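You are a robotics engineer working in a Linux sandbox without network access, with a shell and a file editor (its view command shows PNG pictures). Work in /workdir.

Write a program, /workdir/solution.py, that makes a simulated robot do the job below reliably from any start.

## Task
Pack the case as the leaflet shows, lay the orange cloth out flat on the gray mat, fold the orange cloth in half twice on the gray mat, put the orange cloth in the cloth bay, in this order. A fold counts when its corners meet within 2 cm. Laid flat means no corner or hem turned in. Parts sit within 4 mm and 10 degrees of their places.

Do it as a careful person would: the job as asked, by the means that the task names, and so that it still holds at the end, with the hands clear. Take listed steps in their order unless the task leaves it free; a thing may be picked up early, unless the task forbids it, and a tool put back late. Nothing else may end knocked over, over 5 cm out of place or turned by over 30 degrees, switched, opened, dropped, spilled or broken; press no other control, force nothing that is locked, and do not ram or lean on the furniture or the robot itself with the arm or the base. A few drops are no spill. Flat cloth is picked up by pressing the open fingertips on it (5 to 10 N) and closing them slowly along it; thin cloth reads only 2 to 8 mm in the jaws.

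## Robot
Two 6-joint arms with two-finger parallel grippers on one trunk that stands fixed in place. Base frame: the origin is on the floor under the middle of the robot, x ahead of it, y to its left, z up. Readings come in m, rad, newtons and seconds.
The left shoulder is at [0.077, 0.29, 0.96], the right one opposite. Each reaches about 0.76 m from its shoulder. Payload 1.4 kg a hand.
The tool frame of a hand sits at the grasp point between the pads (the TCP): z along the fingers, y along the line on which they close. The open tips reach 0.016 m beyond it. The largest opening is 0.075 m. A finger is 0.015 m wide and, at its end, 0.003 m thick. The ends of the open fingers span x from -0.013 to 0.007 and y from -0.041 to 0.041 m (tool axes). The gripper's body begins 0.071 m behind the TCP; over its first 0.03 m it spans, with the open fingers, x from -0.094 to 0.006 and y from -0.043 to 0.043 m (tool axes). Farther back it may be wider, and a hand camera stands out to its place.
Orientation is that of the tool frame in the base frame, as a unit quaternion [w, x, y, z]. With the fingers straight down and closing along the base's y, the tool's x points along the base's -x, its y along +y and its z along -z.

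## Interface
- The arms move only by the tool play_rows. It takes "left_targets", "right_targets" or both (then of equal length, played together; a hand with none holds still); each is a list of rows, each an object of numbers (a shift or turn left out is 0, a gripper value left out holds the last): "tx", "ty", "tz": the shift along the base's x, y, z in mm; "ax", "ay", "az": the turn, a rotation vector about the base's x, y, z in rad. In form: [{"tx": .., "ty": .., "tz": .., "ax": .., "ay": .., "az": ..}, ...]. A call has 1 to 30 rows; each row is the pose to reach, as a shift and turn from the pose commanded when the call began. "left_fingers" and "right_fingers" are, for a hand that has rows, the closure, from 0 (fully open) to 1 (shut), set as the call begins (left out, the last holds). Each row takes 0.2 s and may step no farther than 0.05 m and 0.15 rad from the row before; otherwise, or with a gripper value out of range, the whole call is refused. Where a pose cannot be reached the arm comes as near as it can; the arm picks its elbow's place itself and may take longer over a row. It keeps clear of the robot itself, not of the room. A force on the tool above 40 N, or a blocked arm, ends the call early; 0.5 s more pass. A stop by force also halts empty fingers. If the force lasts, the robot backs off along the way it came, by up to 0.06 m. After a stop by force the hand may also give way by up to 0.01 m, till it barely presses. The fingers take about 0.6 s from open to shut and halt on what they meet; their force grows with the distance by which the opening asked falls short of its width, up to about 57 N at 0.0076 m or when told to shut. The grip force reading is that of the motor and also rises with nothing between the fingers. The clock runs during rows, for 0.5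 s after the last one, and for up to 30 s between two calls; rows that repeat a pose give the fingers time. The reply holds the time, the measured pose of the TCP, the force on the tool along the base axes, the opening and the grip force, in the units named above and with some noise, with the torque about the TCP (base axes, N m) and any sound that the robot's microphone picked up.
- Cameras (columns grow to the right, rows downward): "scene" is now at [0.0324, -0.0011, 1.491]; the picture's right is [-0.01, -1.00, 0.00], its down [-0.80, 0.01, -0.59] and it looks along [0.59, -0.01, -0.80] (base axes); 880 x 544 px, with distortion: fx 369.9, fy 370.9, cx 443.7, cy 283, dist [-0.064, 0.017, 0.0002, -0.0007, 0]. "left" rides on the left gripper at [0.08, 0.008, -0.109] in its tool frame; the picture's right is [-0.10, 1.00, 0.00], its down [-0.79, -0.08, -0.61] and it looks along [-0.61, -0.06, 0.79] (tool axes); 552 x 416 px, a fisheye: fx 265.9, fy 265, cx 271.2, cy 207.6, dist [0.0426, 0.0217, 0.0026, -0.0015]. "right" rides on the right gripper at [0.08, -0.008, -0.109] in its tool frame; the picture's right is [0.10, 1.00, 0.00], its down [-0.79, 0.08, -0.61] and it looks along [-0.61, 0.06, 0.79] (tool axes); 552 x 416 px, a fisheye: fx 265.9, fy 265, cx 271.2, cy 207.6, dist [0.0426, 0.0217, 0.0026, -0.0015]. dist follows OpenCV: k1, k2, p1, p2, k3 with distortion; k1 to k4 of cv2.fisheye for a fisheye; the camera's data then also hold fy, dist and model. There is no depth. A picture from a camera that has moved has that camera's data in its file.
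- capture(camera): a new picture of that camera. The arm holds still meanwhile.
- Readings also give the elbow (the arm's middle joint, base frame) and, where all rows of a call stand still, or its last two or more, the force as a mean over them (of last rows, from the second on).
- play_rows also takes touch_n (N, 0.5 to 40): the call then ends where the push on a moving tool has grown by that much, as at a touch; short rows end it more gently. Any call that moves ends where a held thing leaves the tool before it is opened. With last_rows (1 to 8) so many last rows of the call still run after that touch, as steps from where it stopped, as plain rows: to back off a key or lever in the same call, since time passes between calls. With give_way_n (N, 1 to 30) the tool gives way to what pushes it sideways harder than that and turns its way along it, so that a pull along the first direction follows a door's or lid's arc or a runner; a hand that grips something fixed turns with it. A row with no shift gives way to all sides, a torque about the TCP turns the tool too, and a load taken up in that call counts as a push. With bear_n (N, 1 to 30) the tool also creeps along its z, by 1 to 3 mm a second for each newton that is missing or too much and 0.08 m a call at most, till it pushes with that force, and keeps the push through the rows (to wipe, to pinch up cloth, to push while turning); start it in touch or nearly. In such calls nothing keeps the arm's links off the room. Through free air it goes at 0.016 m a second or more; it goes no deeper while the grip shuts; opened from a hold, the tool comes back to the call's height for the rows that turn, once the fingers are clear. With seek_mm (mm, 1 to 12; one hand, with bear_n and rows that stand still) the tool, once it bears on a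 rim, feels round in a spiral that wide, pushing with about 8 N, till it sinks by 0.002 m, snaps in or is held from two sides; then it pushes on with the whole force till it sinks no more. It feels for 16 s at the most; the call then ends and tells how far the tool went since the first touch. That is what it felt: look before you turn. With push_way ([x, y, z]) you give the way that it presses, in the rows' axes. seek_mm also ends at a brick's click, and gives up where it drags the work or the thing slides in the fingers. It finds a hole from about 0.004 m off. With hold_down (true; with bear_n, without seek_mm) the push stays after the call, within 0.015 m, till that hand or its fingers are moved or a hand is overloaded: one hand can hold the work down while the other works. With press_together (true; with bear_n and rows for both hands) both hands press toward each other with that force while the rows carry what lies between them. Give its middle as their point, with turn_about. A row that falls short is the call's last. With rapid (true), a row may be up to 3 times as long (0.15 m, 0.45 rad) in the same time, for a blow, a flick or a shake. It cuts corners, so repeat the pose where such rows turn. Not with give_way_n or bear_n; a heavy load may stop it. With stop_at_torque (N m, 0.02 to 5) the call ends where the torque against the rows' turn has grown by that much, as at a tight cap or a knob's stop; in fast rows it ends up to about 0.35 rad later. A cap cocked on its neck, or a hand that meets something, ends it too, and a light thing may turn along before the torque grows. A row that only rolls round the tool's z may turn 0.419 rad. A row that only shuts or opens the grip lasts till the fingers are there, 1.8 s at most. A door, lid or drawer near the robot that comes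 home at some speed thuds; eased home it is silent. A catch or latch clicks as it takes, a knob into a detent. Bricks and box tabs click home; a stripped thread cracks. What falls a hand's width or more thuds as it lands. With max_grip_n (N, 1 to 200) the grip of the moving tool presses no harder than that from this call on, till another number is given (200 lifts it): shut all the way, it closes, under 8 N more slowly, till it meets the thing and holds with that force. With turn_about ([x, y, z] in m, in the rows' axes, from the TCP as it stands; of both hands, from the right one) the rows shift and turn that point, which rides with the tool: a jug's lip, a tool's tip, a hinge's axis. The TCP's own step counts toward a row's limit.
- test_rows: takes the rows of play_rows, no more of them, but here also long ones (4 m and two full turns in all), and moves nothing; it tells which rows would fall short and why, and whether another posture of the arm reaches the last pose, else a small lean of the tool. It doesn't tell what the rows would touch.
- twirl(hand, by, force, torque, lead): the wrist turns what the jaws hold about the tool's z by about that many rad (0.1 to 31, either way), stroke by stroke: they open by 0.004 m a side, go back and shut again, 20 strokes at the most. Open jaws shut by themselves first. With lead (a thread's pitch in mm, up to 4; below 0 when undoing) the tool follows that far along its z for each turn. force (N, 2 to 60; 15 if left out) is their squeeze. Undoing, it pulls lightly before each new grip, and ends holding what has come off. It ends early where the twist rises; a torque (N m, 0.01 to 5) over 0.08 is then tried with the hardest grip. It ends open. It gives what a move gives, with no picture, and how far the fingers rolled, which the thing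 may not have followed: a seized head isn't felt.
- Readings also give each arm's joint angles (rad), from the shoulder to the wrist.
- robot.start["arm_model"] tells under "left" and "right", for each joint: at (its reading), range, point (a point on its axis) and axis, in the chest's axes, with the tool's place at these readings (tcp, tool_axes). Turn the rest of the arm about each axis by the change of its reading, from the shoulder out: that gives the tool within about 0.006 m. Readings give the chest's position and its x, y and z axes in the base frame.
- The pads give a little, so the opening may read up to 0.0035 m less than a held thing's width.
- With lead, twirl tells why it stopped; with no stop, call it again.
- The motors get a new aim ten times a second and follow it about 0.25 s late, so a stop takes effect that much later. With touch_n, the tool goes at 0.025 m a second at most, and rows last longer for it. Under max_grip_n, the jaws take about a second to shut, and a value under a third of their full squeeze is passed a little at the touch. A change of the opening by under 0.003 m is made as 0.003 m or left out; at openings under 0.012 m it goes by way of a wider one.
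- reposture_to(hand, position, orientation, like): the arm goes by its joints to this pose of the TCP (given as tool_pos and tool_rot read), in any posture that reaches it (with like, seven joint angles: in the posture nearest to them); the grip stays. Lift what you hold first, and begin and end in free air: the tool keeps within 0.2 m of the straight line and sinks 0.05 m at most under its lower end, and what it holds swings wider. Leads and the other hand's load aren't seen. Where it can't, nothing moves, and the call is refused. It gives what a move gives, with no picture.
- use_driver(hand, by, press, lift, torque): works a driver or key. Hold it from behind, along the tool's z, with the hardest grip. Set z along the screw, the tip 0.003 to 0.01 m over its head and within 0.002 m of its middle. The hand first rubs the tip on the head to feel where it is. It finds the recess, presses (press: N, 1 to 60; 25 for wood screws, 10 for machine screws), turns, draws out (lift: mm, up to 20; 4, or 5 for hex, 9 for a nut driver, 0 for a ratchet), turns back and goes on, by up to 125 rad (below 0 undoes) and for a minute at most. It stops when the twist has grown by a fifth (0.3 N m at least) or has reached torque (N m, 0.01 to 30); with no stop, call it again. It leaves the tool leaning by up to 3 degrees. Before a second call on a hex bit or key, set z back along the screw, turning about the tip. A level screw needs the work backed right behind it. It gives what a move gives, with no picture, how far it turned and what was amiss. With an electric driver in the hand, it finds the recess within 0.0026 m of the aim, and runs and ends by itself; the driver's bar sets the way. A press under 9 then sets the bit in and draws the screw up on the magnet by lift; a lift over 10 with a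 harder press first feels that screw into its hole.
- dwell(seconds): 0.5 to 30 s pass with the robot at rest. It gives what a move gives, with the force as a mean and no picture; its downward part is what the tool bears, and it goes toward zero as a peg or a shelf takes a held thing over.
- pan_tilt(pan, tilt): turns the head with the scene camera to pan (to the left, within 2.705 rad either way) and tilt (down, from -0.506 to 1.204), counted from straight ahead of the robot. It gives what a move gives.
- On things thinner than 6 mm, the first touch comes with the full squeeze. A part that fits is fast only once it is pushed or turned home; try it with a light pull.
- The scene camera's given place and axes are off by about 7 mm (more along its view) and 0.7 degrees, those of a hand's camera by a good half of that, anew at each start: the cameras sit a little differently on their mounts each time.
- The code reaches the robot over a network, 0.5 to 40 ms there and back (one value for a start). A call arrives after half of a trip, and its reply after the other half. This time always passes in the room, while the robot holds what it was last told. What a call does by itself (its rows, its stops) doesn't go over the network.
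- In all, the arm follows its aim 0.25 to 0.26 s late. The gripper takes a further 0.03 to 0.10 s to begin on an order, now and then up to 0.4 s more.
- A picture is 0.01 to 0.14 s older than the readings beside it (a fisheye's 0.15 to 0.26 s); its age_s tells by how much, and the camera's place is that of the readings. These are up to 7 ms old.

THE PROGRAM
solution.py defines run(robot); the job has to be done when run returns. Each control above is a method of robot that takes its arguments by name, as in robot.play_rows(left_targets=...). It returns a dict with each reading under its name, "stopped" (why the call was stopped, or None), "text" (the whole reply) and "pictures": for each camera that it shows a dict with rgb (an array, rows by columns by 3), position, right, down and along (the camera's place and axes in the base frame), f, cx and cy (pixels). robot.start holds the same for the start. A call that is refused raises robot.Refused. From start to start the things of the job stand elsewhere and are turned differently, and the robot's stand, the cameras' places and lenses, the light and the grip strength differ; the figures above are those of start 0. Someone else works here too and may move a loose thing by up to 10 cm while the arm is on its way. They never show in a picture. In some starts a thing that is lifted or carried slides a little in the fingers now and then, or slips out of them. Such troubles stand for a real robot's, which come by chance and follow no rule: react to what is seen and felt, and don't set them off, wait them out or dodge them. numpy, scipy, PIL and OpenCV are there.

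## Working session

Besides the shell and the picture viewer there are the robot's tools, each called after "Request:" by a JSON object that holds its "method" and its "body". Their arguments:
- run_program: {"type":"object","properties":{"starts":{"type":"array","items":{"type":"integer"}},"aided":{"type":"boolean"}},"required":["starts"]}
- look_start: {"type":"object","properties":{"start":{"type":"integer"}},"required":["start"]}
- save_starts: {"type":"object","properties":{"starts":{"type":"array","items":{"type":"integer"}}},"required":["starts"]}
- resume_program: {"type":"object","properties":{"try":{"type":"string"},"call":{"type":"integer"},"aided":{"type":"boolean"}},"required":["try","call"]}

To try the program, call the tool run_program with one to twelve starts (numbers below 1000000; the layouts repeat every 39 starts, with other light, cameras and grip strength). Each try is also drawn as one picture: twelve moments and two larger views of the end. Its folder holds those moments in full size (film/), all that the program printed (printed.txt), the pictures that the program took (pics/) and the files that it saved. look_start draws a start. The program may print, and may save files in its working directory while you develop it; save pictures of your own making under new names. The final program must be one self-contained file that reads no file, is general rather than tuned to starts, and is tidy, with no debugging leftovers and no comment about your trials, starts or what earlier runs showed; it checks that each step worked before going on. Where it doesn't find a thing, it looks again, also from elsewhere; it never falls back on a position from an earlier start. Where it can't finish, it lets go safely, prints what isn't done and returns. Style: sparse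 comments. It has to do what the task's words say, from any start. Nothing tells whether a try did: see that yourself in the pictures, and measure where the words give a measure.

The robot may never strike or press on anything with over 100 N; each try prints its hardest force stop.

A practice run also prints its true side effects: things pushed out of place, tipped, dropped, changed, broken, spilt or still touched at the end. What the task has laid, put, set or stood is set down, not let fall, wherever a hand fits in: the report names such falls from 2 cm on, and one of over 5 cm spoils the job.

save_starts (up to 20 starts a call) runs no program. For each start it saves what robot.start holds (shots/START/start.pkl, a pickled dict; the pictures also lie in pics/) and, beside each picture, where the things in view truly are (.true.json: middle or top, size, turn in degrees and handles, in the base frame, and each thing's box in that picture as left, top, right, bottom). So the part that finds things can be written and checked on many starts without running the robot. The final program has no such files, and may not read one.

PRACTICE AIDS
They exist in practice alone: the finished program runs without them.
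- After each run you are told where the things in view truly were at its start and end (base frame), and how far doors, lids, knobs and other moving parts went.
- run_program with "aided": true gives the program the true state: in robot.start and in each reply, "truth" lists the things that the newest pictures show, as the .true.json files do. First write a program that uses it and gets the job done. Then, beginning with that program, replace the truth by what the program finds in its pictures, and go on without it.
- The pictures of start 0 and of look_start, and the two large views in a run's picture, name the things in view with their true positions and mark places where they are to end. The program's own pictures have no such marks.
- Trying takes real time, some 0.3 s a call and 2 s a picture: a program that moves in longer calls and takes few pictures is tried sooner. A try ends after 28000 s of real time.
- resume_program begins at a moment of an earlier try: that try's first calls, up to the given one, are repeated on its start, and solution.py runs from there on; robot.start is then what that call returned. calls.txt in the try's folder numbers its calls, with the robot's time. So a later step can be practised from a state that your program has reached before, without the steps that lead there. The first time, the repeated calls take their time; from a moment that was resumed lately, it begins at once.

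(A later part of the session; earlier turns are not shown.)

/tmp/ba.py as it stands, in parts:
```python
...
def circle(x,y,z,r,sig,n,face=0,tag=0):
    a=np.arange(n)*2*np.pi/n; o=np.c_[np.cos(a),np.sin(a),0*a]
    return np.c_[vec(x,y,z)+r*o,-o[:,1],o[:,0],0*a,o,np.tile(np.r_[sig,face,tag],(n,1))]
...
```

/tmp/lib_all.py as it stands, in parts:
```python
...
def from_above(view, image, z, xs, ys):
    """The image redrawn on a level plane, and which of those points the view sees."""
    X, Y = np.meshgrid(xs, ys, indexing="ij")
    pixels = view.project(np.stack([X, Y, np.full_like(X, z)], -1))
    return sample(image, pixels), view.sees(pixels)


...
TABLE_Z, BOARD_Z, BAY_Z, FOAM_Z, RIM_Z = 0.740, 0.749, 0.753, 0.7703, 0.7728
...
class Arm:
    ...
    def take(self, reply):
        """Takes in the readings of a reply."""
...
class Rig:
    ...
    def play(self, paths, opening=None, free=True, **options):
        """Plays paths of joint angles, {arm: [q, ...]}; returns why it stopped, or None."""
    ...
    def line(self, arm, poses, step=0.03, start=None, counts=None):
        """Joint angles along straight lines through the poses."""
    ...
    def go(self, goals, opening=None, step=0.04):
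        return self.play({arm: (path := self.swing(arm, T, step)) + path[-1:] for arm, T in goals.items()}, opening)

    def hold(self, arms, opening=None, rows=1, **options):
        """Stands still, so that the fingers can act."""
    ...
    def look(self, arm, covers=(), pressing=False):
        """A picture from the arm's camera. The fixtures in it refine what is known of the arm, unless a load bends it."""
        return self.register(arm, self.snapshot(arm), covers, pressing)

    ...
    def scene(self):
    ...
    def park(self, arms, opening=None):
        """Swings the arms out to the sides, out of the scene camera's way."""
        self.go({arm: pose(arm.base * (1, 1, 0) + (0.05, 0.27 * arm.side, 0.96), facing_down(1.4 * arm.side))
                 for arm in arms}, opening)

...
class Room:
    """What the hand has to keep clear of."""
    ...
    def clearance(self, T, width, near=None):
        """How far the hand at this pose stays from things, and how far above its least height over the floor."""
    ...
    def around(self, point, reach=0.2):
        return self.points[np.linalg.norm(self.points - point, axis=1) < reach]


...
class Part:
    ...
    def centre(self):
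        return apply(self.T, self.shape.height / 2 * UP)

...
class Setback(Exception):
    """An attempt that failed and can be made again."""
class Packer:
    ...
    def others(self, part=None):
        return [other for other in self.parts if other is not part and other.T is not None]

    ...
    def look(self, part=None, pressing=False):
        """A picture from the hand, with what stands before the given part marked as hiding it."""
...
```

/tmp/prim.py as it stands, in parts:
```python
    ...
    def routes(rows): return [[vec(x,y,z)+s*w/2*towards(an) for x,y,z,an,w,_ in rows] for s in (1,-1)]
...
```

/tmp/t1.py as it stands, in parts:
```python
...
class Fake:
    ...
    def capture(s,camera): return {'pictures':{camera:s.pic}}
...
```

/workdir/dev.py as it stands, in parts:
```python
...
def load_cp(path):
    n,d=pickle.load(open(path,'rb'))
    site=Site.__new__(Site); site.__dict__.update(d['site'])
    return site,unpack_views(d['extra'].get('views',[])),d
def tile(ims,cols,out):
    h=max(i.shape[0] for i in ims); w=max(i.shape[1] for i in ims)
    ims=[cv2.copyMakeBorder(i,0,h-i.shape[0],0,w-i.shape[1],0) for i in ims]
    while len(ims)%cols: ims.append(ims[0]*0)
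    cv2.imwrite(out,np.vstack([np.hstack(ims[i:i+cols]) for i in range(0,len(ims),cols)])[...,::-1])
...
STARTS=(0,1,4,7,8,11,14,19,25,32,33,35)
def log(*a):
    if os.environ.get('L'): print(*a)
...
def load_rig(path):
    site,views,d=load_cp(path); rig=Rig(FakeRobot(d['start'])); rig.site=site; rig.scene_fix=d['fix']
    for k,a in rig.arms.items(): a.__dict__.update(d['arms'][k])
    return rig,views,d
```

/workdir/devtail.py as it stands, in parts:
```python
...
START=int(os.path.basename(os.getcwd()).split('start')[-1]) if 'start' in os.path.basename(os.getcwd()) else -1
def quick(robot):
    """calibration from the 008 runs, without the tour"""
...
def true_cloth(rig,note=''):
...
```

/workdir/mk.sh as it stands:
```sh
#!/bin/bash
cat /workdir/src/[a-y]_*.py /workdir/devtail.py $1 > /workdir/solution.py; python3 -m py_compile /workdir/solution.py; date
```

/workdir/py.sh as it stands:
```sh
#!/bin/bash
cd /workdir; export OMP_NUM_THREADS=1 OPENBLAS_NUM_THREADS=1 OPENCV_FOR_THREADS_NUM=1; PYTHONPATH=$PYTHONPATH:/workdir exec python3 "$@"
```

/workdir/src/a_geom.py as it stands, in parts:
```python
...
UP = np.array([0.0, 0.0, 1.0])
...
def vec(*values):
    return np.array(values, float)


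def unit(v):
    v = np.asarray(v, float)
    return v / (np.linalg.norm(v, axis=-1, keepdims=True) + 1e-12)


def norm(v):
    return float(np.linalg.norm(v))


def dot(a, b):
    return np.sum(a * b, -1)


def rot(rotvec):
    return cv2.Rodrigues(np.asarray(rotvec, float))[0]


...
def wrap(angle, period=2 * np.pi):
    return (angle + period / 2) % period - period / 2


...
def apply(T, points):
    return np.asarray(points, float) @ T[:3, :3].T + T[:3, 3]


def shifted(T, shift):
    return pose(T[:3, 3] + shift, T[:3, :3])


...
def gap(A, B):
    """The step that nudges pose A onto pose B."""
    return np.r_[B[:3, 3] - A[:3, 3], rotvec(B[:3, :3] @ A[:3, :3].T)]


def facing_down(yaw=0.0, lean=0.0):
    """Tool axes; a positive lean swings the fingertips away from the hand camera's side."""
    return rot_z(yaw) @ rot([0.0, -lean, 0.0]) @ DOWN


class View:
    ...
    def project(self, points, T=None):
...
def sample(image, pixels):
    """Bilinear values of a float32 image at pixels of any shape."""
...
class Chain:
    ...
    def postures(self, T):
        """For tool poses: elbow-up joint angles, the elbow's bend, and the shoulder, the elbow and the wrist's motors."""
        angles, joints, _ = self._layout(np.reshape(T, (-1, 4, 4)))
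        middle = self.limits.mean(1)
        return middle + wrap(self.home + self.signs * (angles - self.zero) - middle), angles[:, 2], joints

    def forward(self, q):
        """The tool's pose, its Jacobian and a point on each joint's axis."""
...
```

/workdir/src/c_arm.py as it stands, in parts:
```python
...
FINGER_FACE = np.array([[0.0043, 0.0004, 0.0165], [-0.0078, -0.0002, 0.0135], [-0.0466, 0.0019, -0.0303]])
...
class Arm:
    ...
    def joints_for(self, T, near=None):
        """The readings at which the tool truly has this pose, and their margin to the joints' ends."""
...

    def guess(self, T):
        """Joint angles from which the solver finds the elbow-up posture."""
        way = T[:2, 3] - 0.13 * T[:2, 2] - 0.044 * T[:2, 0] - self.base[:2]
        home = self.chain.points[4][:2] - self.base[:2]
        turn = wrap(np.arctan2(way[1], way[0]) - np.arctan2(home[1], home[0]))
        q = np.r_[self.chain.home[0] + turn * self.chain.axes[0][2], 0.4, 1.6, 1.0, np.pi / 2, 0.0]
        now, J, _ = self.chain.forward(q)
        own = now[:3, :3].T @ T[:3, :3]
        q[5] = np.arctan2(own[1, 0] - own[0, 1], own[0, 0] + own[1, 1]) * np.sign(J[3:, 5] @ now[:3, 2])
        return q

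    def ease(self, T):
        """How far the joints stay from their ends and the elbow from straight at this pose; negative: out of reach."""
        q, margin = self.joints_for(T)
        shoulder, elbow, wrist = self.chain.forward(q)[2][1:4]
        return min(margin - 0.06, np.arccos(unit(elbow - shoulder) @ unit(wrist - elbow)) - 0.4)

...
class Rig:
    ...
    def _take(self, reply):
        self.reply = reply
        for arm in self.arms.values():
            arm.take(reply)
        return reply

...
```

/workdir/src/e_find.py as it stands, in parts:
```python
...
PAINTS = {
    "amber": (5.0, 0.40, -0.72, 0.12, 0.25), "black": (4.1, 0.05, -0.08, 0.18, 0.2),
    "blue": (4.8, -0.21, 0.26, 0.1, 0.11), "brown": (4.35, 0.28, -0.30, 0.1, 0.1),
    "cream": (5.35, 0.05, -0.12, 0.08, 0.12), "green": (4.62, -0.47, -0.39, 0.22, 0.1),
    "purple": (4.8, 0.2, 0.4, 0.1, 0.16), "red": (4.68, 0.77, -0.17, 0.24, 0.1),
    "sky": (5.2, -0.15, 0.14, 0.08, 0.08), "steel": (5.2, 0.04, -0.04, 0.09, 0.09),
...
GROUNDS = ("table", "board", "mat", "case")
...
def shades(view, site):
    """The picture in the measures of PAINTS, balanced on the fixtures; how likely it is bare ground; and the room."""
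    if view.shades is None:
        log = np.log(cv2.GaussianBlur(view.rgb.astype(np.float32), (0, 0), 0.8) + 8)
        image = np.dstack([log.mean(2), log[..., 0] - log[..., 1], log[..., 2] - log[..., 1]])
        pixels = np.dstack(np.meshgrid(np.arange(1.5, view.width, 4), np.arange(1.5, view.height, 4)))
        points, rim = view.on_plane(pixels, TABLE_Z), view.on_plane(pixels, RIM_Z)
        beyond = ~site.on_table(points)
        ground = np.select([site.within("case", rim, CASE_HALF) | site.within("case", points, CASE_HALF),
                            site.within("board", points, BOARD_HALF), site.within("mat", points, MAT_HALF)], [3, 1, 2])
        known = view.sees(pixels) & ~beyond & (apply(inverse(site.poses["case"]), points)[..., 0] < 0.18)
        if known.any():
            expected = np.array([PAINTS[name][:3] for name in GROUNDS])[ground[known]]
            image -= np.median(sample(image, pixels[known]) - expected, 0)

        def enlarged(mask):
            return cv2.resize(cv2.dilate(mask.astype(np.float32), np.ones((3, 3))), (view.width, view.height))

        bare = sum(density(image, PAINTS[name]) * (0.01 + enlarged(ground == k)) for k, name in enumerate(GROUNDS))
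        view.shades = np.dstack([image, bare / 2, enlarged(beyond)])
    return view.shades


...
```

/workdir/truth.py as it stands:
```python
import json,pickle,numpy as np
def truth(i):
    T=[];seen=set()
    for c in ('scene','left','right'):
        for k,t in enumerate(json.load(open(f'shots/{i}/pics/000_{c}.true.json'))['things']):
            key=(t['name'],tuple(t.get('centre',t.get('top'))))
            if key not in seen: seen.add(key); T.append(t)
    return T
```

```bash
cd /workdir && python3 - <<'EOF'
p='src/c_arm.py'; s=open(p).read()
old=s[s.index("    def guess(self, T):"):s.index("    def ease(self, T):")]
new='''    def guess(self, T):
        """Joint angles from which the solver finds the elbow-up posture."""
        q, bend, _ = self.chain.postures(T)
        return q[0] - self.errors[:6] + vec(0, -0.5, 1, -0.5, 0, 0) * max(0.5 - bend[0], 0)

'''
s=s.replace(old,new); open(p,'w').write(s)
EOF
cat > src/h_pinch.py <<'EOF'


NIB = vec(0.0, 0.0, 0.014)
STIFFNESS = vec(75, 75, 75, 15, 15, 15)
# The hand as balls (tool x, y, z, radius), and the arm's as shares of its links (link, share, radius).
HAND_BALLS = np.array([(x, y, -0.085, 0.026) for x in (-0.076, -0.044, -0.012) for y in (-0.032, 0.0, 0.032)]
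                      + [(-0.044, 0, -0.135, 0.04), (-0.03, 0, -0.045, 0.038), (-0.008, 0, -0.008, 0.022),
                         (0.045, 0, -0.118, 0.01), (0.086, 0, -0.116, 0.016)])
ARM_BALLS = ((0, 0.3, 0.055), (0, 0.65, 0.055), (1, 0.0, 0.055), (1, 0.35, 0.045), (1, 0.7, 0.045), (2, 0.0, 0.05),
             (2, 1.0, 0.053))
RADII = np.r_[HAND_BALLS[:, 3], [ball[2] for ball in ARM_BALLS]].astype(np.float32)
LEANS = (-0.3, -0.15, 0.0, 0.15, 0.3, 0.45, 0.6, 0.72)


def heading_of(way):
    return float(np.arctan2(way[1], way[0]))


def towards(angle):
    return vec(np.cos(angle), np.sin(angle), 0.0)


def nib_pose(point, R):
    """The tool's pose that has the lowest edge of the shut fingertips at the point's height, over the point."""
    drop = (FINGER_FACE[:2] - NIB) @ R[2]
    return pose(point - R @ NIB - drop.min() * UP, R)


def balls_of(arm, T):
    """The middles of the balls that stand for the arm, for each of the tool's poses."""
    joints = arm.chain.postures(T)[2]
    links = [joints[:, k] * (1 - share) + joints[:, k + 1] * share for k, share, _ in ARM_BALLS]
    hand = HAND_BALLS[:, :3] @ T[:, :3, :3].transpose(0, 2, 1) + T[:, None, :3, 3]
    return np.concatenate([hand, np.stack(links, 1)], 1).astype(np.float32)


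def arms_apart(first, second):
    """The least gap between two arms, for each pose of the one with each of the other."""
    a, b = first.reshape(-1, 3) - first[0, 0], second.reshape(-1, 3) - first[0, 0]
    distance = np.sqrt(np.maximum(dot(a, a)[:, None] + dot(b, b) - 2 * a @ b.T, 0))
    return (distance.reshape(len(first), len(RADII), len(second), -1) - RADII[:, None, None] - RADII).min((1, 3))


class Stances:
    """The ways in which a hand can have its tips at a point: rows of yaw, lean and roll, each with its cost."""

    def __init__(self, arm, point, angles, cost):
        self.arm, self.point = arm, point
        T = np.array([nib_pose(point, turned(row)) for row in angles])
        q, bend, _ = arm.chain.postures(T)
        q = q - arm.errors[:6]
        margin = np.minimum(np.minimum(q - arm.chain.limits[:, 0], arm.chain.limits[:, 1] - q).min(1), bend - 0.34)
        cost = cost + 0.4 * (np.maximum(0.3 - margin, 0) / 0.25) ** 2
        keep = np.flatnonzero(margin > 0.05)
        keep = keep[np.argsort(cost[keep])][:120]
        self.angles, self.T, self.cost = angles[keep], T[keep], cost[keep]

    def sound(self, k, room, opening, rise):
        T = self.T[k]
        return (room.clearance(T, opening, room.around(self.point, 0.3))[0] > 0.009
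                and self.arm.ease(T) > 0 and (not rise or self.arm.ease(shifted(T, rise * UP)) > -0.03))


def turned(angles):
    yaw, lean, roll = angles
    return facing_down(yaw, lean) @ rot([roll, 0.0, 0.0])


def best_stances(choices, room, opening, rise=0.0):
    """The cheapest stance of each hand that keeps it clear of the room and the other arm, and the cost of them."""
    if not all(len(choice.cost) for choice in choices):
        return None, np.inf
    total = choices[0].cost[:, None] + (choices[1].cost if len(choices) > 1 else 0.0)
    if len(choices) > 1:
        apart = arms_apart(*(balls_of(choice.arm, choice.T) for choice in choices))
        total = np.where(apart > 0.012, total + (np.maximum(0.04 - apart, 0) / 0.02) ** 2, np.inf)
    while np.isfinite(total.min()):
        picks = np.unravel_index(np.argmin(total), total.shape)
        unsound = [n for n, choice in enumerate(choices) if not choice.sound(picks[n], room, opening, rise)]
        if not unsound:
            return [choice.angles[k] for choice, k in zip(choices, picks)], float(total.min())
        for n in unsound:
            np.moveaxis(total, n, 0)[picks[n]] = np.inf
    return None, np.inf


class Handling:
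    """How one or two hands pinch the cloth at the first of their points and carry it through the others.

    closings are the headings along which the fingers should close, turns how far the cloth has turned at each point."""

    def __init__(self, room, routes, closings, opening, turns=None, slack=0.45):
        self.arms, self.opening, self.cost = list(routes), opening, np.inf
        self.routes = {arm: np.array(route) for arm, route in routes.items()}
        count = len(self.routes[self.arms[0]])
        self.turns = turns or {arm: np.zeros(count) for arm in self.arms}
        for sides in itertools.product((0, 1), repeat=len(self.arms)):
            yaws = [self._yaw(arm, closings[arm], side) for arm, side in zip(self.arms, sides)]
            angles, cost = self._follow(room, yaws, slack)
            if cost < self.cost:
                self.cost, self.angles = cost, {arm: np.array(angles)[:, n] for n, arm in enumerate(self.arms)}

    def _yaw(self, arm, closing, side):
        bearing = heading_of(self.routes[arm][0] - arm.base)
        off = wrap(closing - np.pi / 2 - bearing, np.pi)
        return bearing + off - side * np.sign(off) * np.pi

    def _follow(self, room, yaws, slack):
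        grid = np.array(list(itertools.product(np.linspace(-slack, slack, 7), LEANS, (0.0,))))
        cost = (grid[:, 0] / slack) ** 2 + (grid[:, 1] / 0.9) ** 2
        first, total = best_stances([Stances(arm, self.routes[arm][0], grid + (yaw, 0, 0), cost)
                                     for arm, yaw in zip(self.arms, yaws)], room, self.opening, 0.03)
        angles, count = [first], len(self.routes[self.arms[0]])
        grid = np.array(list(itertools.product((-0.8, -0.4, -0.2, 0, 0.2, 0.4, 0.8), LEANS, (-0.5, -0.25, 0, 0.25, 0.5))))
        for k in range(1, count):
            if total >= self.cost:
                return None, np.inf
            choices, last = [], k == count - 1
            for n, arm in enumerate(self.arms):
                options = grid + (first[n][0] + self.turns[arm][k], 0, 0)
                change = options - angles[-1][n] - (self.turns[arm][k] - self.turns[arm][k - 1], 0, 0)
                cost = np.sum((grid / ((0.45, 0.9, 0.3) if last else (0.7, 1.0, 0.7))) ** 2 + (change / 0.9) ** 2, 1)
                choices.append(Stances(arm, self.routes[arm][k], options, cost))
            picks, cost = best_stances(choices, room, self.opening if last else 0.0, 0.03 * last)
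            angles.append(picks)
            total += cost * (1 if last else 1 / count)
        return angles, total

    def pose(self, arm, k, shift=0.0):
        return nib_pose(self.routes[arm][k] + shift, turned(self.angles[arm][k]))

    def poses(self, keys, shift=0.0):
        return {arm: [self.pose(arm, k, shift) for k in keys] for arm in self.arms}

    def above(self, room, k, height):
        """Poses at a height over one of the points, turned as little as may be from those there."""
        grid = np.array(list(itertools.product((-0.3, 0, 0.3), LEANS, (-0.5, -0.25, 0, 0.25, 0.5))))
        choices = []
        for arm in self.arms:
            options = grid + (self.angles[arm][k][0], 0, 0)
            cost = np.sum((options - self.angles[arm][k]) ** 2, 1) / 0.2
            choices.append(Stances(arm, self.routes[arm][k] + height * UP, options, cost))
        picks = best_stances(choices, room, self.opening)[0] or [self.angles[arm][k] for arm in self.arms]
        return {arm: nib_pose(self.routes[arm][k] + height * UP, turned(row)) for arm, row in zip(self.arms, picks)}


def pressing(arm, T, newtons):
    """Joint angles to command so that the tool at this pose bears down with that force."""
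    q = arm.joints_for(T, arm.aimed)[0]
    return q - arm.chain.forward(q)[1][2] * newtons / STIFFNESS
EOF
cat > /tmp/pr2.py <<'EOF'
from dev import *
for s in (7,33,11,1):
    st,rec=pickle.load(open('runs/012_start%d/rec.pkl'%s,'rb'))
    rig,_,d=load_rig('runs/008_start%d/cp_cal.pkl'%s); o=[]
    for c,(n,k,r) in enumerate(rec):
        if n!='play_rows': continue
        rig._take(r); L,R=rig.left,rig.right
        g=arms_apart(balls_of(L,L.T[None]),balls_of(R,R.T[None]))[0,0]
        if 'other arm' in r['text'] or g<0.05: o.append('%d%s %.3f'%(c+1,'*' if 'other arm' in r['text'] else '',g))
    print(s,o)
EOF
./py.sh /tmp/pr2.py
cat > /tmp/routes.py <<'EOF'
def flat(p,z=TABLE_Z): return vec(p[0],p[1],z)
def arc(a,b,height,n=7,end=0.004):
    s=np.linspace(0,1,n+1); u=(1-np.cos(np.pi*s))/2; u=0.5*u+0.5*s
    return [a+(b-a)*uu+(height*np.abs(np.sin(np.pi*ss))**0.8+end*ss)*UP for uu,ss in zip(u,s)]
def place_for(mat): return vec(np.clip(0.385,mat[0]-0.045,mat[0]+0.025),np.clip(0.065,mat[1]-0.06,mat[1]+0.06),TABLE_Z)
EOF
cat > /tmp/pl.py <<'EOF'
from dev import *
exec(open('/tmp/routes.py').read())
for s in (0,8,11,1):
    rig,_,d=load_rig('runs/008_start%d/cp_cal.pkl'%s); room=Room(rig.site); L,R=rig.left,rig.right
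    c=place_for(rig.site.poses['mat'][:3,3]); h=0.113; print(s,c)
    def show(name,routes,cl):
        t=time.time(); H=Handling(room,routes,{a:cl for a in routes},0.03)
        print('  ',name,'cost %.2f'%H.cost,'%.1fs'%(time.time()-t), *[(a.name[0],H.angles[a][0].round(2).tolist(),H.angles[a][-1].round(2).tolist()) for a in routes] if np.isfinite(H.cost) else '')
    for cl in (0,np.pi/2):
        show('f1 l>r %.1f'%cl,{L:arc(c+(h,h,0),c+(h,-h,0),0.085),R:arc(c+(-h,h,0),c+(-h,-h,0),0.085)},cl)
        show('f1 n>f %.1f'%cl,{L:arc(c+(-h,h,0),c+(h,h,0),0.085),R:arc(c+(-h,-h,0),c+(h,-h,0),0.085)},cl)
        show('f2 f>n %.1f'%cl,{L:arc(c+(h,-.012,0),c+(-h,-.012,0),0.085),R:arc(c+(h,-h,0),c+(-h,-h,0),0.085)},cl)
        show('f2 n>f %.1f'%cl,{L:arc(c+(-h,-.012,0),c+(h,-.012,0),0.085),R:arc(c+(-h,-h,0),c+(h,-h,0),0.085)},cl)
        show('f2 l>r %.1f'%cl,{L:arc(c+(h,h,0),c+(h,-h,0),0.085),R:arc(c+(.012,h,0),c+(.012,-h,0),0.085)},cl)
EOF
./py.sh /tmp/pl.py
```

```text
7 ['5 -0.005', '6* -0.006', '9* -0.012', '10* -0.011', '13 -0.014', '16* -0.012', '18* -0.012', '22 -0.011', '25* -0.009', '34 -0.027', '35* -0.023', '38 -0.019', '41* -0.020', '45 -0.021', '48 -0.023']
33 ['6 0.039', '9 0.025', '10 0.025', '13 0.024', '30* 0.006', '33* 0.009', '34* 0.016', '37 0.016', '40 0.014', '44 0.014', '47 0.010']
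11 ['5* -0.009', '6* -0.009', '9* -0.009', '10* -0.009', '13 -0.008', '16* -0.009', '18* -0.011', '22 -0.011', '25* -0.010']
1 ['6* 0.009', '9* -0.003', '10 -0.004', '13 -0.004', '16* -0.011', '18* -0.009', '22 -0.008', '25 0.047']
0 [0.4039 0.0787 0.74  ]
   f1 l>r 0.0 cost 1.12 1.4s ('l', [-1.57, 0.15, 0.0], [-1.37, 0.45, 0.0]) ('r', [1.57, 0.45, 0.0], [1.57, 0.15, 0.0])
   f1 n>f 0.0 cost 0.26 1.4s ('l', [1.57, -0.15, 0.0], [1.57, -0.15, 0.0]) ('r', [1.57, 0.15, 0.0], [1.57, 0.3, 0.0])
   f2 f>n 0.0 cost 2.47 2.1s ('l', [-1.57, 0.6, 0.0], [-1.57, 0.6, 0.0]) ('r', [1.57, 0.6, 0.0], [1.57, 0.6, 0.0])
   f2 n>f 0.0 cost 2.47 1.5s ('l', [-1.57, 0.6, 0.0], [-1.57, 0.6, 0.0]) ('r', [1.57, 0.6, 0.0], [1.57, 0.6, 0.0])
   f2 l>r 0.0 cost 3.21 0.5s ('l', [1.42, -0.3, 0.0], [1.42, -0.3, 0.0]) ('r', [1.42, 0.72, 0.0], [1.42, 0.6, 0.25])
   f1 l>r 1.6 cost 2.24 0.7s ('l', [0.0, 0.6, 0.0], [-0.2, 0.45, 0.0]) ('r', [3.14, -0.15, 0.0], [2.94, 0.0, 0.0])
   f1 n>f 1.6 cost 0.15 0.7s ('l', [-0.0, 0.0, 0.0], [-0.0, 0.0, 0.0]) ('r', [-0.0, 0.0, 0.0], [-0.0, 0.3, 0.0])
   f2 f>n 1.6 cost inf 0.0s
   f2 n>f 1.6 cost 4.41 2.0s ('l', [0.45, -0.3, 0.0], [0.65, -0.15, 0.25]) ('r', [-0.3, -0.3, 0.0], [-0.3, 0.3, 0.0])
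   f2 l>r 1.6 cost inf 0.0s
8 [0.3702 0.1289 0.74  ]
   f1 l>r 0.0 cost 0.75 1.6s ('l', [-1.57, 0.3, 0.0], [-1.57, 0.3, 0.0]) ('r', [1.57, 0.45, 0.0], [1.57, 0.15, 0.0])
   f1 n>f 0.0 cost 0.17 1.5s ('l', [1.57, 0.0, 0.0], [1.57, 0.0, 0.0]) ('r', [1.57, 0.15, 0.0], [1.57, 0.3, 0.0])
   f2 f>n 0.0 cost 2.47 1.2s ('l', [-1.57, 0.6, 0.0], [-1.57, 0.6, 0.0]) ('r', [1.57, 0.6, 0.0], [1.57, 0.6, 0.0])
   f2 n>f 0.0 cost 2.47 1.2s ('l', [-1.57, 0.6, 0.0], [-1.57, 0.6, 0.0]) ('r', [1.57, 0.6, 0.0], [1.57, 0.6, 0.0])
   f2 l>r 0.0 cost 4.94 0.6s ('l', [1.57, -0.3, 0.0], [1.37, 0.15, 0.0]) ('r', [1.42, 0.72, 0.0], [1.42, 0.72, 0.25])
   f1 l>r 1.6 cost inf 0.1s
   f1 n>f 1.6 cost 0.44 1.1s ('l', [-0.0, -0.15, 0.0], [-0.0, 0.3, 0.0]) ('r', [-0.0, -0.15, 0.0], [-0.0, 0.3, 0.0])
   f2 f>n 1.6 cost inf 0.1s
   f2 n>f 1.6 cost 5.59 1.9s ('l', [0.45, -0.3, 0.0], [0.45, 0.3, 0.25]) ('r', [-0.45, -0.3, 0.0], [-0.25, 0.3, -0.25])
   f2 l>r 1.6 cost inf 0.1s
11 [0.3744 0.0464 0.74  ]
   f1 l>r 0.0 cost 0.77 1.4s ('l', [-1.57, 0.15, 0.0], [-1.57, 0.45, 0.0]) ('r', [1.57, 0.3, 0.0], [1.57, 0.0, 0.0])
   f1 n>f 0.0 cost 0.24 1.3s ('l', [-1.57, 0.15, 0.0], [-1.57, 0.15, 0.0]) ('r', [1.57, 0.3, 0.0], [1.57, 0.15, 0.0])
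   f2 f>n 0.0 cost 2.47 1.3s ('l', [-1.57, 0.6, 0.0], [-1.57, 0.6, 0.0]) ('r', [1.57, 0.6, 0.0], [1.57, 0.6, 0.0])
   f2 n>f 0.0 cost 2.47 2.7s ('l', [-1.57, 0.6, 0.0], [-1.57, 0.6, 0.0]) ('r', [1.57, 0.6, 0.0], [1.57, 0.6, 0.0])
   f2 l>r 0.0 cost 5.46 1.3s ('l', [1.42, -0.3, 0.0], [1.22, -0.15, 0.25]) ('r', [1.42, 0.72, 0.0], [1.22, 0.6, 0.25])
   f1 l>r 1.6 cost 2.62 1.2s ('l', [-0.3, 0.45, 0.0], [-0.3, 0.45, 0.0]) ('r', [2.99, 0.15, 0.0], [2.79, 0.3, 0.0])
   f1 n>f 1.6 cost 0.53 0.9s ('l', [-0.0, -0.15, 0.0], [-0.0, 0.3, 0.0]) ('r', [-0.0, -0.15, 0.0], [-0.0, 0.3, 0.0])
   f2 f>n 1.6 cost inf 0.1s
   f2 n>f 1.6 cost 5.57 2.5s ('l', [0.45, -0.3, 0.0], [0.25, 0.3, 0.25]) ('r', [-0.45, -0.3, 0.0], [-0.45, 0.3, -0.25])
   f2 l>r 1.6 cost inf 0.0s
1 [0.385 0.065 0.74 ]
   f1 l>r 0.0 cost 0.73 1.2s ('l', [1.57, 0.0, 0.0], [1.37, -0.3, 0.0]) ('r', [1.57, 0.3, 0.0], [1.57, 0.0, 0.0])
   f1 n>f 0.0 cost 0.17 1.4s ('l', [1.57, -0.15, 0.0], [1.57, 0.0, 0.0]) ('r', [1.57, 0.15, 0.0], [1.57, 0.15, 0.0])
   f2 f>n 0.0 cost 2.63 2.0s ('l', [-1.57, 0.6, 0.0], [-1.57, 0.72, 0.0]) ('r', [1.57, 0.6, 0.0], [1.57, 0.45, 0.0])
   f2 n>f 0.0 cost 2.59 1.5s ('l', [-1.57, 0.72, 0.0], [-1.57, 0.6, 0.0]) ('r', [1.57, 0.45, 0.0], [1.57, 0.6, 0.0])
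   f2 l>r 0.0 cost 3.23 0.6s ('l', [1.42, -0.3, 0.0], [1.42, -0.3, 0.0]) ('r', [1.42, 0.72, 0.0], [1.22, 0.72, 0.0])
   f1 l>r 1.6 cost 2.50 1.7s ('l', [-0.15, 0.6, 0.0], [-0.15, 0.45, 0.0]) ('r', [3.14, 0.0, 0.0], [2.74, 0.15, 0.0])
   f1 n>f 1.6 cost 0.12 0.8s ('l', [-0.0, -0.15, 0.0], [-0.0, 0.0, 0.0]) ('r', [-0.0, -0.15, 0.0], [-0.0, 0.15, 0.0])
   f2 f>n 1.6 cost inf 0.0s
   f2 n>f 1.6 cost 4.28 1.5s ('l', [0.45, -0.3, 0.0], [0.45, 0.0, 0.25]) ('r', [-0.45, -0.3, 0.0], [-0.45, 0.0, -0.25])
   f2 l>r 1.6 cost inf 0.0s
```

```bash
cd /workdir && python3 - <<'EOF'
p='src/h_pinch.py'; s=open(p).read()
s=s.replace("np.where(apart > 0.012, total + (np.maximum(0.04 - apart, 0) / 0.02) ** 2, np.inf)","np.where(apart > 0.02, total + (np.maximum(0.045 - apart, 0) / 0.02) ** 2, np.inf)")
open(p,'w').write(s)
p='src/e_find.py'; s=open(p).read()
old=s[s.index("        if known.any():"):s.index("        def enlarged(mask)")]
new='''        cast = sample(image, pixels[known]) - np.array([PAINTS[name][:3] for name in GROUNDS])[ground[known]]
        if np.any(cast[:, 1] < 0.35):
            image -= np.median(cast[cast[:, 1] < 0.35], 0)

'''
s=s.replace(old,new); open(p,'w').write(s)
EOF
cat > /tmp/col.py <<'EOF'
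from dev import *
for s in STARTS:
    site,views,d=load_cp('runs/008_start%d/cp_cal.pkl'%s)
    v=views[0]; sh=shades(v,site); M=site.poses['mat']
    X,Y=np.meshgrid(np.arange(-.17,.17,.002),np.arange(-.19,.25,.002)); S=sample(sh,v.project(apply(M,np.stack([X,Y,X*0+.741],-1))))
    m=cv2.erode((S[...,1]>0.35).astype(np.uint8),np.ones((5,5)))>0; g=cv2.erode((S[...,1]<0.35).astype(np.uint8),np.ones((7,7)))>0
    raw=np.log(sample(v.rgb.astype(np.float32),v.project(apply(M,[[0,-0.15,.74]])))[0]+8)
    print(s,'cloth',np.percentile(S[m][:,:3],[1,50,99],axis=0).T.round(2).tolist(),'ground r/g max',S[g][:,1].max().round(2),'b/g min',S[g][:,2].min().round(2),'cast %.2f %.2f'%(raw[0]-raw[1],raw[2]-raw[1]))
EOF
./py.sh /tmp/col.py
```

```text
0 cloth [[3.53, 4.49, 4.91], [0.42, 0.63, 0.75], [-0.72, -0.56, -0.25]] ground r/g max 0.11 b/g min -0.18 cast 0.00 -0.04
1 cloth [[3.83, 4.44, 4.86], [0.47, 0.64, 0.75], [-0.71, -0.6, -0.29]] ground r/g max 0.08 b/g min -0.17 cast 0.03 -0.03
4 cloth [[3.96, 4.53, 4.85], [0.44, 0.62, 0.72], [-0.73, -0.56, -0.25]] ground r/g max 0.09 b/g min -0.18 cast 0.07 -0.03
7 cloth [[2.98, 4.5, 4.98], [0.41, 0.64, 0.9], [-0.76, -0.63, -0.28]] ground r/g max 0.15 b/g min -0.17 cast 0.04 -0.03
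8 cloth [[4.18, 4.54, 4.8], [0.51, 0.65, 0.69], [-0.72, -0.64, -0.34]] ground r/g max 0.05 b/g min -0.17 cast 0.02 -0.02
11 cloth [[3.67, 4.55, 4.94], [0.46, 0.63, 0.77], [-0.74, -0.6, -0.27]] ground r/g max 0.06 b/g min -0.22 cast 0.05 -0.03
14 cloth [[3.55, 4.69, 5.11], [0.45, 0.65, 0.82], [-0.81, -0.66, -0.31]] ground r/g max 0.17 b/g min -0.17 cast 0.05 -0.09
19 cloth [[4.02, 4.5, 4.8], [0.49, 0.64, 0.72], [-0.7, -0.6, -0.29]] ground r/g max 0.04 b/g min -0.18 cast -0.04 -0.02
25 cloth [[3.96, 4.51, 4.88], [0.47, 0.64, 0.72], [-0.68, -0.58, -0.28]] ground r/g max 0.06 b/g min -0.17 cast -0.03 0.04
32 cloth [[3.86, 4.59, 5.09], [0.43, 0.64, 0.77], [-0.75, -0.56, -0.24]] ground r/g max 0.28 b/g min -0.2 cast 0.02 -0.01
33 cloth [[3.98, 4.49, 4.85], [0.46, 0.63, 0.75], [-0.74, -0.64, -0.32]] ground r/g max 0.16 b/g min -0.21 cast 0.06 -0.04
35 cloth [[3.84, 4.47, 4.79], [0.45, 0.65, 0.71], [-0.72, -0.61, -0.26]] ground r/g max 0.05 b/g min -0.19 cast -0.05 0.01
```

```bash
cd /workdir && cat > src/i_outline.py <<'EOF'


def line_through(points):
    """The middle of some points, the way in which they run from first to last, and how far they stray from it."""
    middle = points.mean(0)
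    _, spreads, axes = np.linalg.svd(points - middle, full_matrices=False)
    return middle, axes[0] * np.sign(axes[0] @ (points[-1] - points[0])), spreads[1] / np.sqrt(len(points))


def crossing(first, second):
    steps = np.linalg.lstsq(np.c_[first[1], -second[1]], second[0] - first[0], rcond=None)[0]
    return first[0] + steps[0] * first[1]


class Corner:
    """A point of an outline, with the straight sides that meet there; flaw is low for a corner of the hem."""

    def __init__(self, rim, index):
        self.index, self.tip = index, rim[index]
        lines = [line_through(rim.take(index + way * np.arange(6, 34), 0, mode="wrap")) for way in (-1, 1)]
        self.sides = [line[1] for line in lines]
        self.inward = unit(sum(self.sides))
        self.angle = float(np.arccos(np.clip(self.sides[0] @ self.sides[1], -1, 1)))
        self.blunt = norm(crossing(*lines) - self.tip)
        self.point = crossing(*lines) if self.blunt < 0.006 else self.tip
        self.flaw = abs(self.angle - np.pi / 2) / 0.35 + max(self.blunt - 0.003, 0) / 0.004 + sum(
            line[2] for line in lines) / 0.002


class Outline:
    """The cloth's rim on the table as a view shows it: points a millimetre apart, anticlockwise."""

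    def __init__(self, view, site, z=TABLE_Z + 0.001):
        middle = site.poses["mat"][:3, 3]
        xs, ys = middle[0] + np.arange(-0.26, 0.3, 0.001), middle[1] + np.arange(-0.56, 0.44, 0.001)
        shade, seen = from_above(view, shades(view, site), z, xs, ys)
        orange = seen & (shade[..., 1] > 0.33) & (shade[..., 2] < 0.1 - 0.6 * shade[..., 1])
        orange = cv2.morphologyEx(orange.astype(np.uint8), cv2.MORPH_OPEN, np.ones((3, 3)))
        orange = cv2.morphologyEx(orange, cv2.MORPH_CLOSE, np.ones((5, 5)))
        found = max(cv2.findContours(orange, cv2.RETR_EXTERNAL, cv2.CHAIN_APPROX_NONE)[0], key=cv2.contourArea,
                    default=np.zeros((1, 1, 2), np.int32))
        self.area, self.corners = cv2.contourArea(found) * 1e-6, []
        if self.area < 0.001:
            return
        cells = found[:, 0, ::-1]
        rim = ndimage.gaussian_filter1d(np.c_[xs[cells[:, 0]], ys[cells[:, 1]], np.full(len(cells), TABLE_Z)], 1.0, 0,
                                        mode="wrap")
        rim = np.vstack([rim, rim[:1]])[::1 if np.sum(np.cross(rim, np.roll(rim, -1, 0))[:, 2]) > 0 else -1]
        along = np.r_[0, np.cumsum(np.linalg.norm(np.diff(rim, axis=0), axis=1))]
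        self.rim = np.column_stack([np.interp(np.arange(0, along[-1], 0.001), along, rim[:, k]) for k in range(3)])
        self.middle = self.rim.mean(0)
        cells = np.round((self.rim[:, :2] - (xs[0], ys[0])) / 0.001).astype(int)
        self.free = ndimage.minimum_filter(seen, 9, mode="constant")[cells[:, 0], cells[:, 1]]
        back, on = (unit(np.roll(self.rim, way * 16, 0) - self.rim) for way in (1, -1))
        sharp = np.where(np.cross(on, back)[:, 2] > 0, dot(back, on), -1)
        peaks = (sharp == ndimage.maximum_filter1d(sharp, 25, mode="wrap")) & (sharp > -0.8)
        clear = ndimage.minimum_filter1d(self.free, 41, mode="wrap")
        self.corners = [Corner(self.rim, index) for index in np.flatnonzero(peaks & clear)]

    def between(self, first, second):
        """The rim from one corner on to another."""
        return self.rim.take(first.index + np.arange((second.index - first.index) % len(self.rim) + 1), 0, mode="wrap")
EOF
cat > src/j_cloth.py <<'EOF'


SIDE, JAWS = 0.25, 0.03


def trailing(start, end, length):
    """Points that lay a hanging cloth down taut, from where it first touches the table to the end."""
    way, reach = unit(end - start), norm(end - start)
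    heights, runs = vec(1.04, 0.93, 0.78, 0.6, 0.4, 0.2, 0.08, 0.0), vec(0, 0.2, 0.44, 0.66, 0.82, 0.93, 0.975, 1)
    return [start + way * run * reach + (height * length + 0.003) * UP for height, run in zip(heights, runs)]


def rising(point, top):
    """Points that take the cloth up off the table and on to where it hangs."""
    height = top[2] - point[2]
    return [point + (top - point) * (run, run, 0) + share * height * UP
            for run, share in ((0, 0), (0, 0.12), (0.05, 0.4), (0.2, 0.7), (0.5, 0.95), (0.8, 1.02))]


class Folder:
    """Spreads, folds and stows the cloth."""

    def __init__(self, rig, bodies=()):
        self.rig, self.site, self.room = rig, rig.site, Room(rig.site, bodies)
        self.mat = rig.site.poses["mat"][:3, 3] + TABLE_Z * UP
        self.centre = np.clip(vec(0.385, 0.065, TABLE_Z), self.mat - (0.045, 0.06, 0), self.mat + (0.025, 0.06, 0))

    def survey(self):
        view = self.rig.scene()
        true_cloth(self.rig)  # DEV
        return Outline(view, self.site)

    def check(self, stopped):
        if stopped:
            raise Setback(stopped)

    def pinch(self, handling, newtons=7.0):
        rig, arms = self.rig, handling.arms
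        log('pinch', [(a.name, handling.routes[a][0].round(3).tolist(), handling.angles[a][0].round(2).tolist(), handling.angles[a][-1].round(2).tolist()) for a in arms], 'cost', handling.cost)  # DEV
        self.check(rig.go(handling.above(self.room, 0, 0.17, 0.06), handling.opening))
        self.check(rig.play(rig.lines({arm: [T] for arm, T in handling.above(self.room, 0, 0.09).items()}, 0.03, 1)))
        for arm in arms:
            rig.look(arm)
        way = {arm: [handling.pose(arm, 0, height * UP) for height in (0.03, 0.012, 0.005)] for arm in arms}
        self.check(rig.play(rig.lines(way, 0.03, 1)))
        rig.play({arm: [pressing(arm, handling.pose(arm, 0, -0.002 * share * UP), newtons * share)
                        for share in (0, 0.5, 1, 1)] for arm in arms}, free=False)
        for a in arms: log('  pressed', a.name, 'miss', (gap(handling.pose(a, 0), a.T) * 1000).round(1), 'F', a.force)  # DEV
        for a in arms * PICS: rig.robot.capture(camera=a.name)  # DEV
        rig.hold(arms, 0.0, 3, max_grip_n=200)
        for a in arms: log('  shut', a.name, a.width, a.squeeze, 'miss', (gap(handling.pose(a, 0), a.T) * 1000).round(1), 'F', a.force)  # DEV
        for a in arms * PICS: rig.robot.capture(camera=a.name)  # DEV

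    def carry(self, handling, keys, step=0.025, rest=1):
        stopped = self.rig.play(self.rig.lines(handling.poses(keys), step, rest), free=False)
        for a in handling.arms: log('  carried', a.name, a.width, 'miss', (gap(handling.pose(a, keys[-1]), a.T) * 1000).round(1), 'F', a.force)  # DEV
        return stopped

    def let_go(self, handling):
        rig, arms = self.rig, handling.arms
        for a in arms * PICS: rig.robot.capture(camera=a.name)  # DEV
        rig.hold(arms, handling.opening, 3)
        for a in arms * PICS: rig.robot.capture(camera=a.name)  # DEV
        near, far = handling.above(self.room, -1, 0.09), handling.above(self.room, -1, 0.17, 0.06)
        rig.play(rig.lines({arm: [handling.pose(arm, -1, 0.03 * UP), near[arm]] for arm in arms}), free=False)
        for a in arms * PICS: rig.look(a)  # DEV
        rig.play(rig.lines({arm: [far[arm]] for arm in arms}, 0.04), free=False)
        rig.park(arms)

    def kite(self, corner, across=True, inset=0.016):
        """One hand takes a corner and lays the cloth out behind it along the mat's diagonal."""
        start = vec(self.centre[0] - 0.15, max(self.centre[1] - 0.15, self.mat[1] - 0.16), TABLE_Z)
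        end = start + (0.275, 0.285, 0)
        point = corner.point + inset * corner.inward
        down = trailing(start, end, 1.41 * SIDE)
        closing = heading_of(corner.inward) + np.pi / 2 * across
        return Handling(self.room, {self.rig.left: rising(point, down[0]) + down}, {self.rig.left: closing}, 0.035)
EOF
python3 - <<'EOF'
p='/workdir/src/h_pinch.py'; s=open(p).read()
old=s[s.index("    def above(self, room, k, height):"):s.index("def pressing(")]
new='''    def above(self, room, k, height, back=0.0):
        """Poses over one of the points, drawn back toward the shoulders, turned as little as may be from those there."""
        grid = np.array(list(itertools.product((-0.3, 0, 0.3), LEANS, (-0.5, -0.25, 0, 0.25, 0.5))))
        choices = []
        for arm in self.arms:
            options = grid + (self.angles[arm][k][0], 0, 0)
            way = (self.routes[arm][k] - arm.base) * (1, 1, 0)
            point = self.routes[arm][k] + height * UP - unit(way) * np.clip(norm(way) - 0.27, 0, back)
            choices.append(Stances(arm, point, options, np.sum((options - self.angles[arm][k]) ** 2, 1) / 0.2))
        picks = best_stances(choices, room, self.opening)[0] or [self.angles[arm][k] for arm in self.arms]
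        return {choice.arm: nib_pose(choice.point, turned(row)) for choice, row in zip(choices, picks)}


'''
s=s.replace(old,new); open(p,'w').write(s)
EOF
echo "PICS=0" >> devtail.py; echo "PICS=0
def true_cloth(*a): pass" >> dev.py
cat > /tmp/e3.py <<'EOF'
def experiment(robot):
    rig=quick(robot); F=Folder(rig); A=None
    for n,(which,across) in enumerate(SEQ[START]):
        o=F.survey()
        log('area',o.area,[(((c.point-F.mat)*1000).astype(int)[:2].tolist(),round(np.degrees(c.angle)),round(c.flaw,1)) for c in o.corners])
        if which=='best': c=min(o.corners,key=lambda c:c.flaw)
        elif which=='A': c=min(o.corners,key=lambda c:norm(c.point-A))
        else: c=max(o.corners,key=lambda c:norm(c.point-A))
        H=F.kite(c,across); log('KITE',which,across,H.cost)
        if not np.isfinite(H.cost): continue
        F.pinch(H); F.carry(H,range(1,7),0.035,3); F.carry(H,range(7,14),0.03); F.let_go(H); A=H.routes[rig.left][-1]
    F.survey()
SEQ={1:[('best',1),('C',1),('C',0),('A',1),('A',0),('C',1)],4:[('best',0),('C',0),('C',1),('A',0),('A',1),('C',0)],
     8:[('best',1),('A',1),('C',1),('C',0),('A',0),('C',1)],32:[('best',0),('C',1),('A',1),('C',0),('A',0),('C',0)]}
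EOF
cat > /tmp/ol.py <<'EOF'
from dev import *
def draw(v,site,o,size=400,half=0.25,mid=None,note=''):
    M=site.poses['mat'][:3,3] if mid is None else mid; k=size/2/half
    X,Y=np.meshgrid(M[0]+half-np.arange(size)/k,M[1]+half-np.arange(size)/k,indexing='ij')
    im=sample(v.rgb.astype(np.float32),v.project(np.stack([X,Y,X*0+.741],-1))).astype(np.uint8).copy()
    px=lambda p:(int(round((M[1]+half-p[1])*k)),int(round((M[0]+half-p[0])*k)))
    if o is not None:
      for c in o.corners:
        cv2.circle(im,px(c.point),3,(0,255,255),1); cv2.putText(im,'%.1f'%c.flaw,(px(c.point)[0]+4,px(c.point)[1]),0,.4,(255,255,0))
    cv2.putText(im,note,(2,12),0,.45,(255,255,0))
    return im,px
if __name__=='__main__':
  ims=[]
  for s in STARTS:
    rig,views,d=load_rig('runs/008_start%d/cp_cal.pkl'%s); t=time.time(); o=Outline(views[0],rig.site); F=Folder(rig)
    c=min(o.corners,key=lambda c:c.flaw); t1=time.time(); H=F.kite(c)
    print(s,'%.2f %.2f'%(t1-t,time.time()-t1),o.area,H.cost,H.angles[rig.left][[0,6,-1]].round(2).tolist() if np.isfinite(H.cost) else '')
    ims.append(draw(views[0],rig.site,o,300,0.2,o.middle,str(s))[0])
  tile(ims,4,'v/a.png')
EOF
cp /tmp/ol.py ol.py; ./py.sh ol.py
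```

```text
0 0.28 0.39 0.019435499999999998 0.15197819899751103 [[-0.81, 0.0, 0.0], [-0.81, 0.6, 0.0], [-0.81, 0.0, 0.0]]
1 0.20 0.37 0.0192455 0.23464149849802635 [[0.04, 0.0, 0.0], [-0.16, 0.6, 0.25], [0.04, 0.15, 0.0]]
4 0.22 0.53 0.016597499999999998 0.3502511514847034 [[0.46, 0.0, 0.0], [0.46, 0.0, 0.5], [0.46, 0.3, 0.0]]
7 0.20 0.30 0.019558 0.2605074504405905 [[0.44, 0.0, 0.0], [0.44, 0.0, 0.5], [0.44, 0.15, 0.0]]
8 0.14 0.26 0.016537 0.47702022030399904 [[0.04, 0.0, 0.0], [0.04, 0.6, 0.25], [0.04, 0.45, 0.0]]
11 0.14 0.29 0.021904999999999997 0.6887163369544089 [[-1.0, 0.0, 0.0], [-1.0, 0.6, 0.0], [-0.8, 0.45, 0.0]]
14 0.20 0.38 0.019953 0.356270007751598 [[-0.63, -0.15, 0.0], [-0.63, 0.6, 0.25], [-0.63, 0.3, 0.0]]
19 0.26 0.29 0.0201835 0.21001047503846787 [[0.01, 0.0, 0.0], [0.01, 0.6, 0.25], [0.01, 0.15, 0.0]]
25 0.15 0.32 0.0195445 0.18845544687250249 [[-0.37, 0.0, 0.0], [-0.37, 0.45, 0.25], [-0.37, 0.0, 0.0]]
32 0.14 0.71 0.0203485 0.7178097554402421 [[-2.34, 0.0, 0.0], [-2.34, 0.15, -0.5], [-2.34, -0.15, 0.0]]
33 0.20 0.39 0.020265 0.9070076103143446 [[-0.67, 0.0, 0.0], [-0.67, 0.6, 0.0], [-0.67, 0.6, 0.0]]
35 0.20 0.36 0.018986 0.19944458094037454 [[-0.93, 0.0, 0.0], [-0.93, 0.6, 0.0], [-0.93, 0.15, 0.0]]
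```

View /workdir/v/a.png

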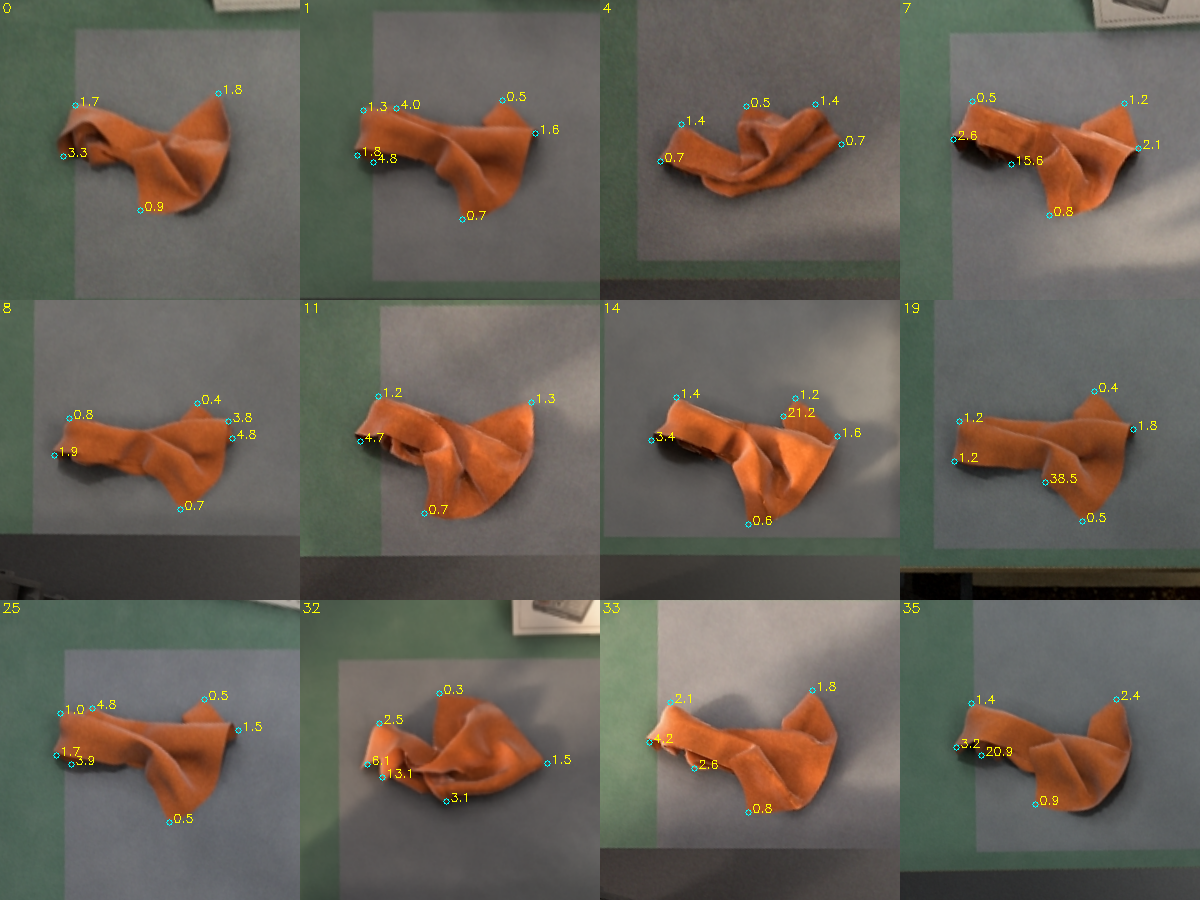

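```bash
cd /workdir && ./mk.sh /tmp/e3.py
```

```text
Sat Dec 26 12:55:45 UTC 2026
```

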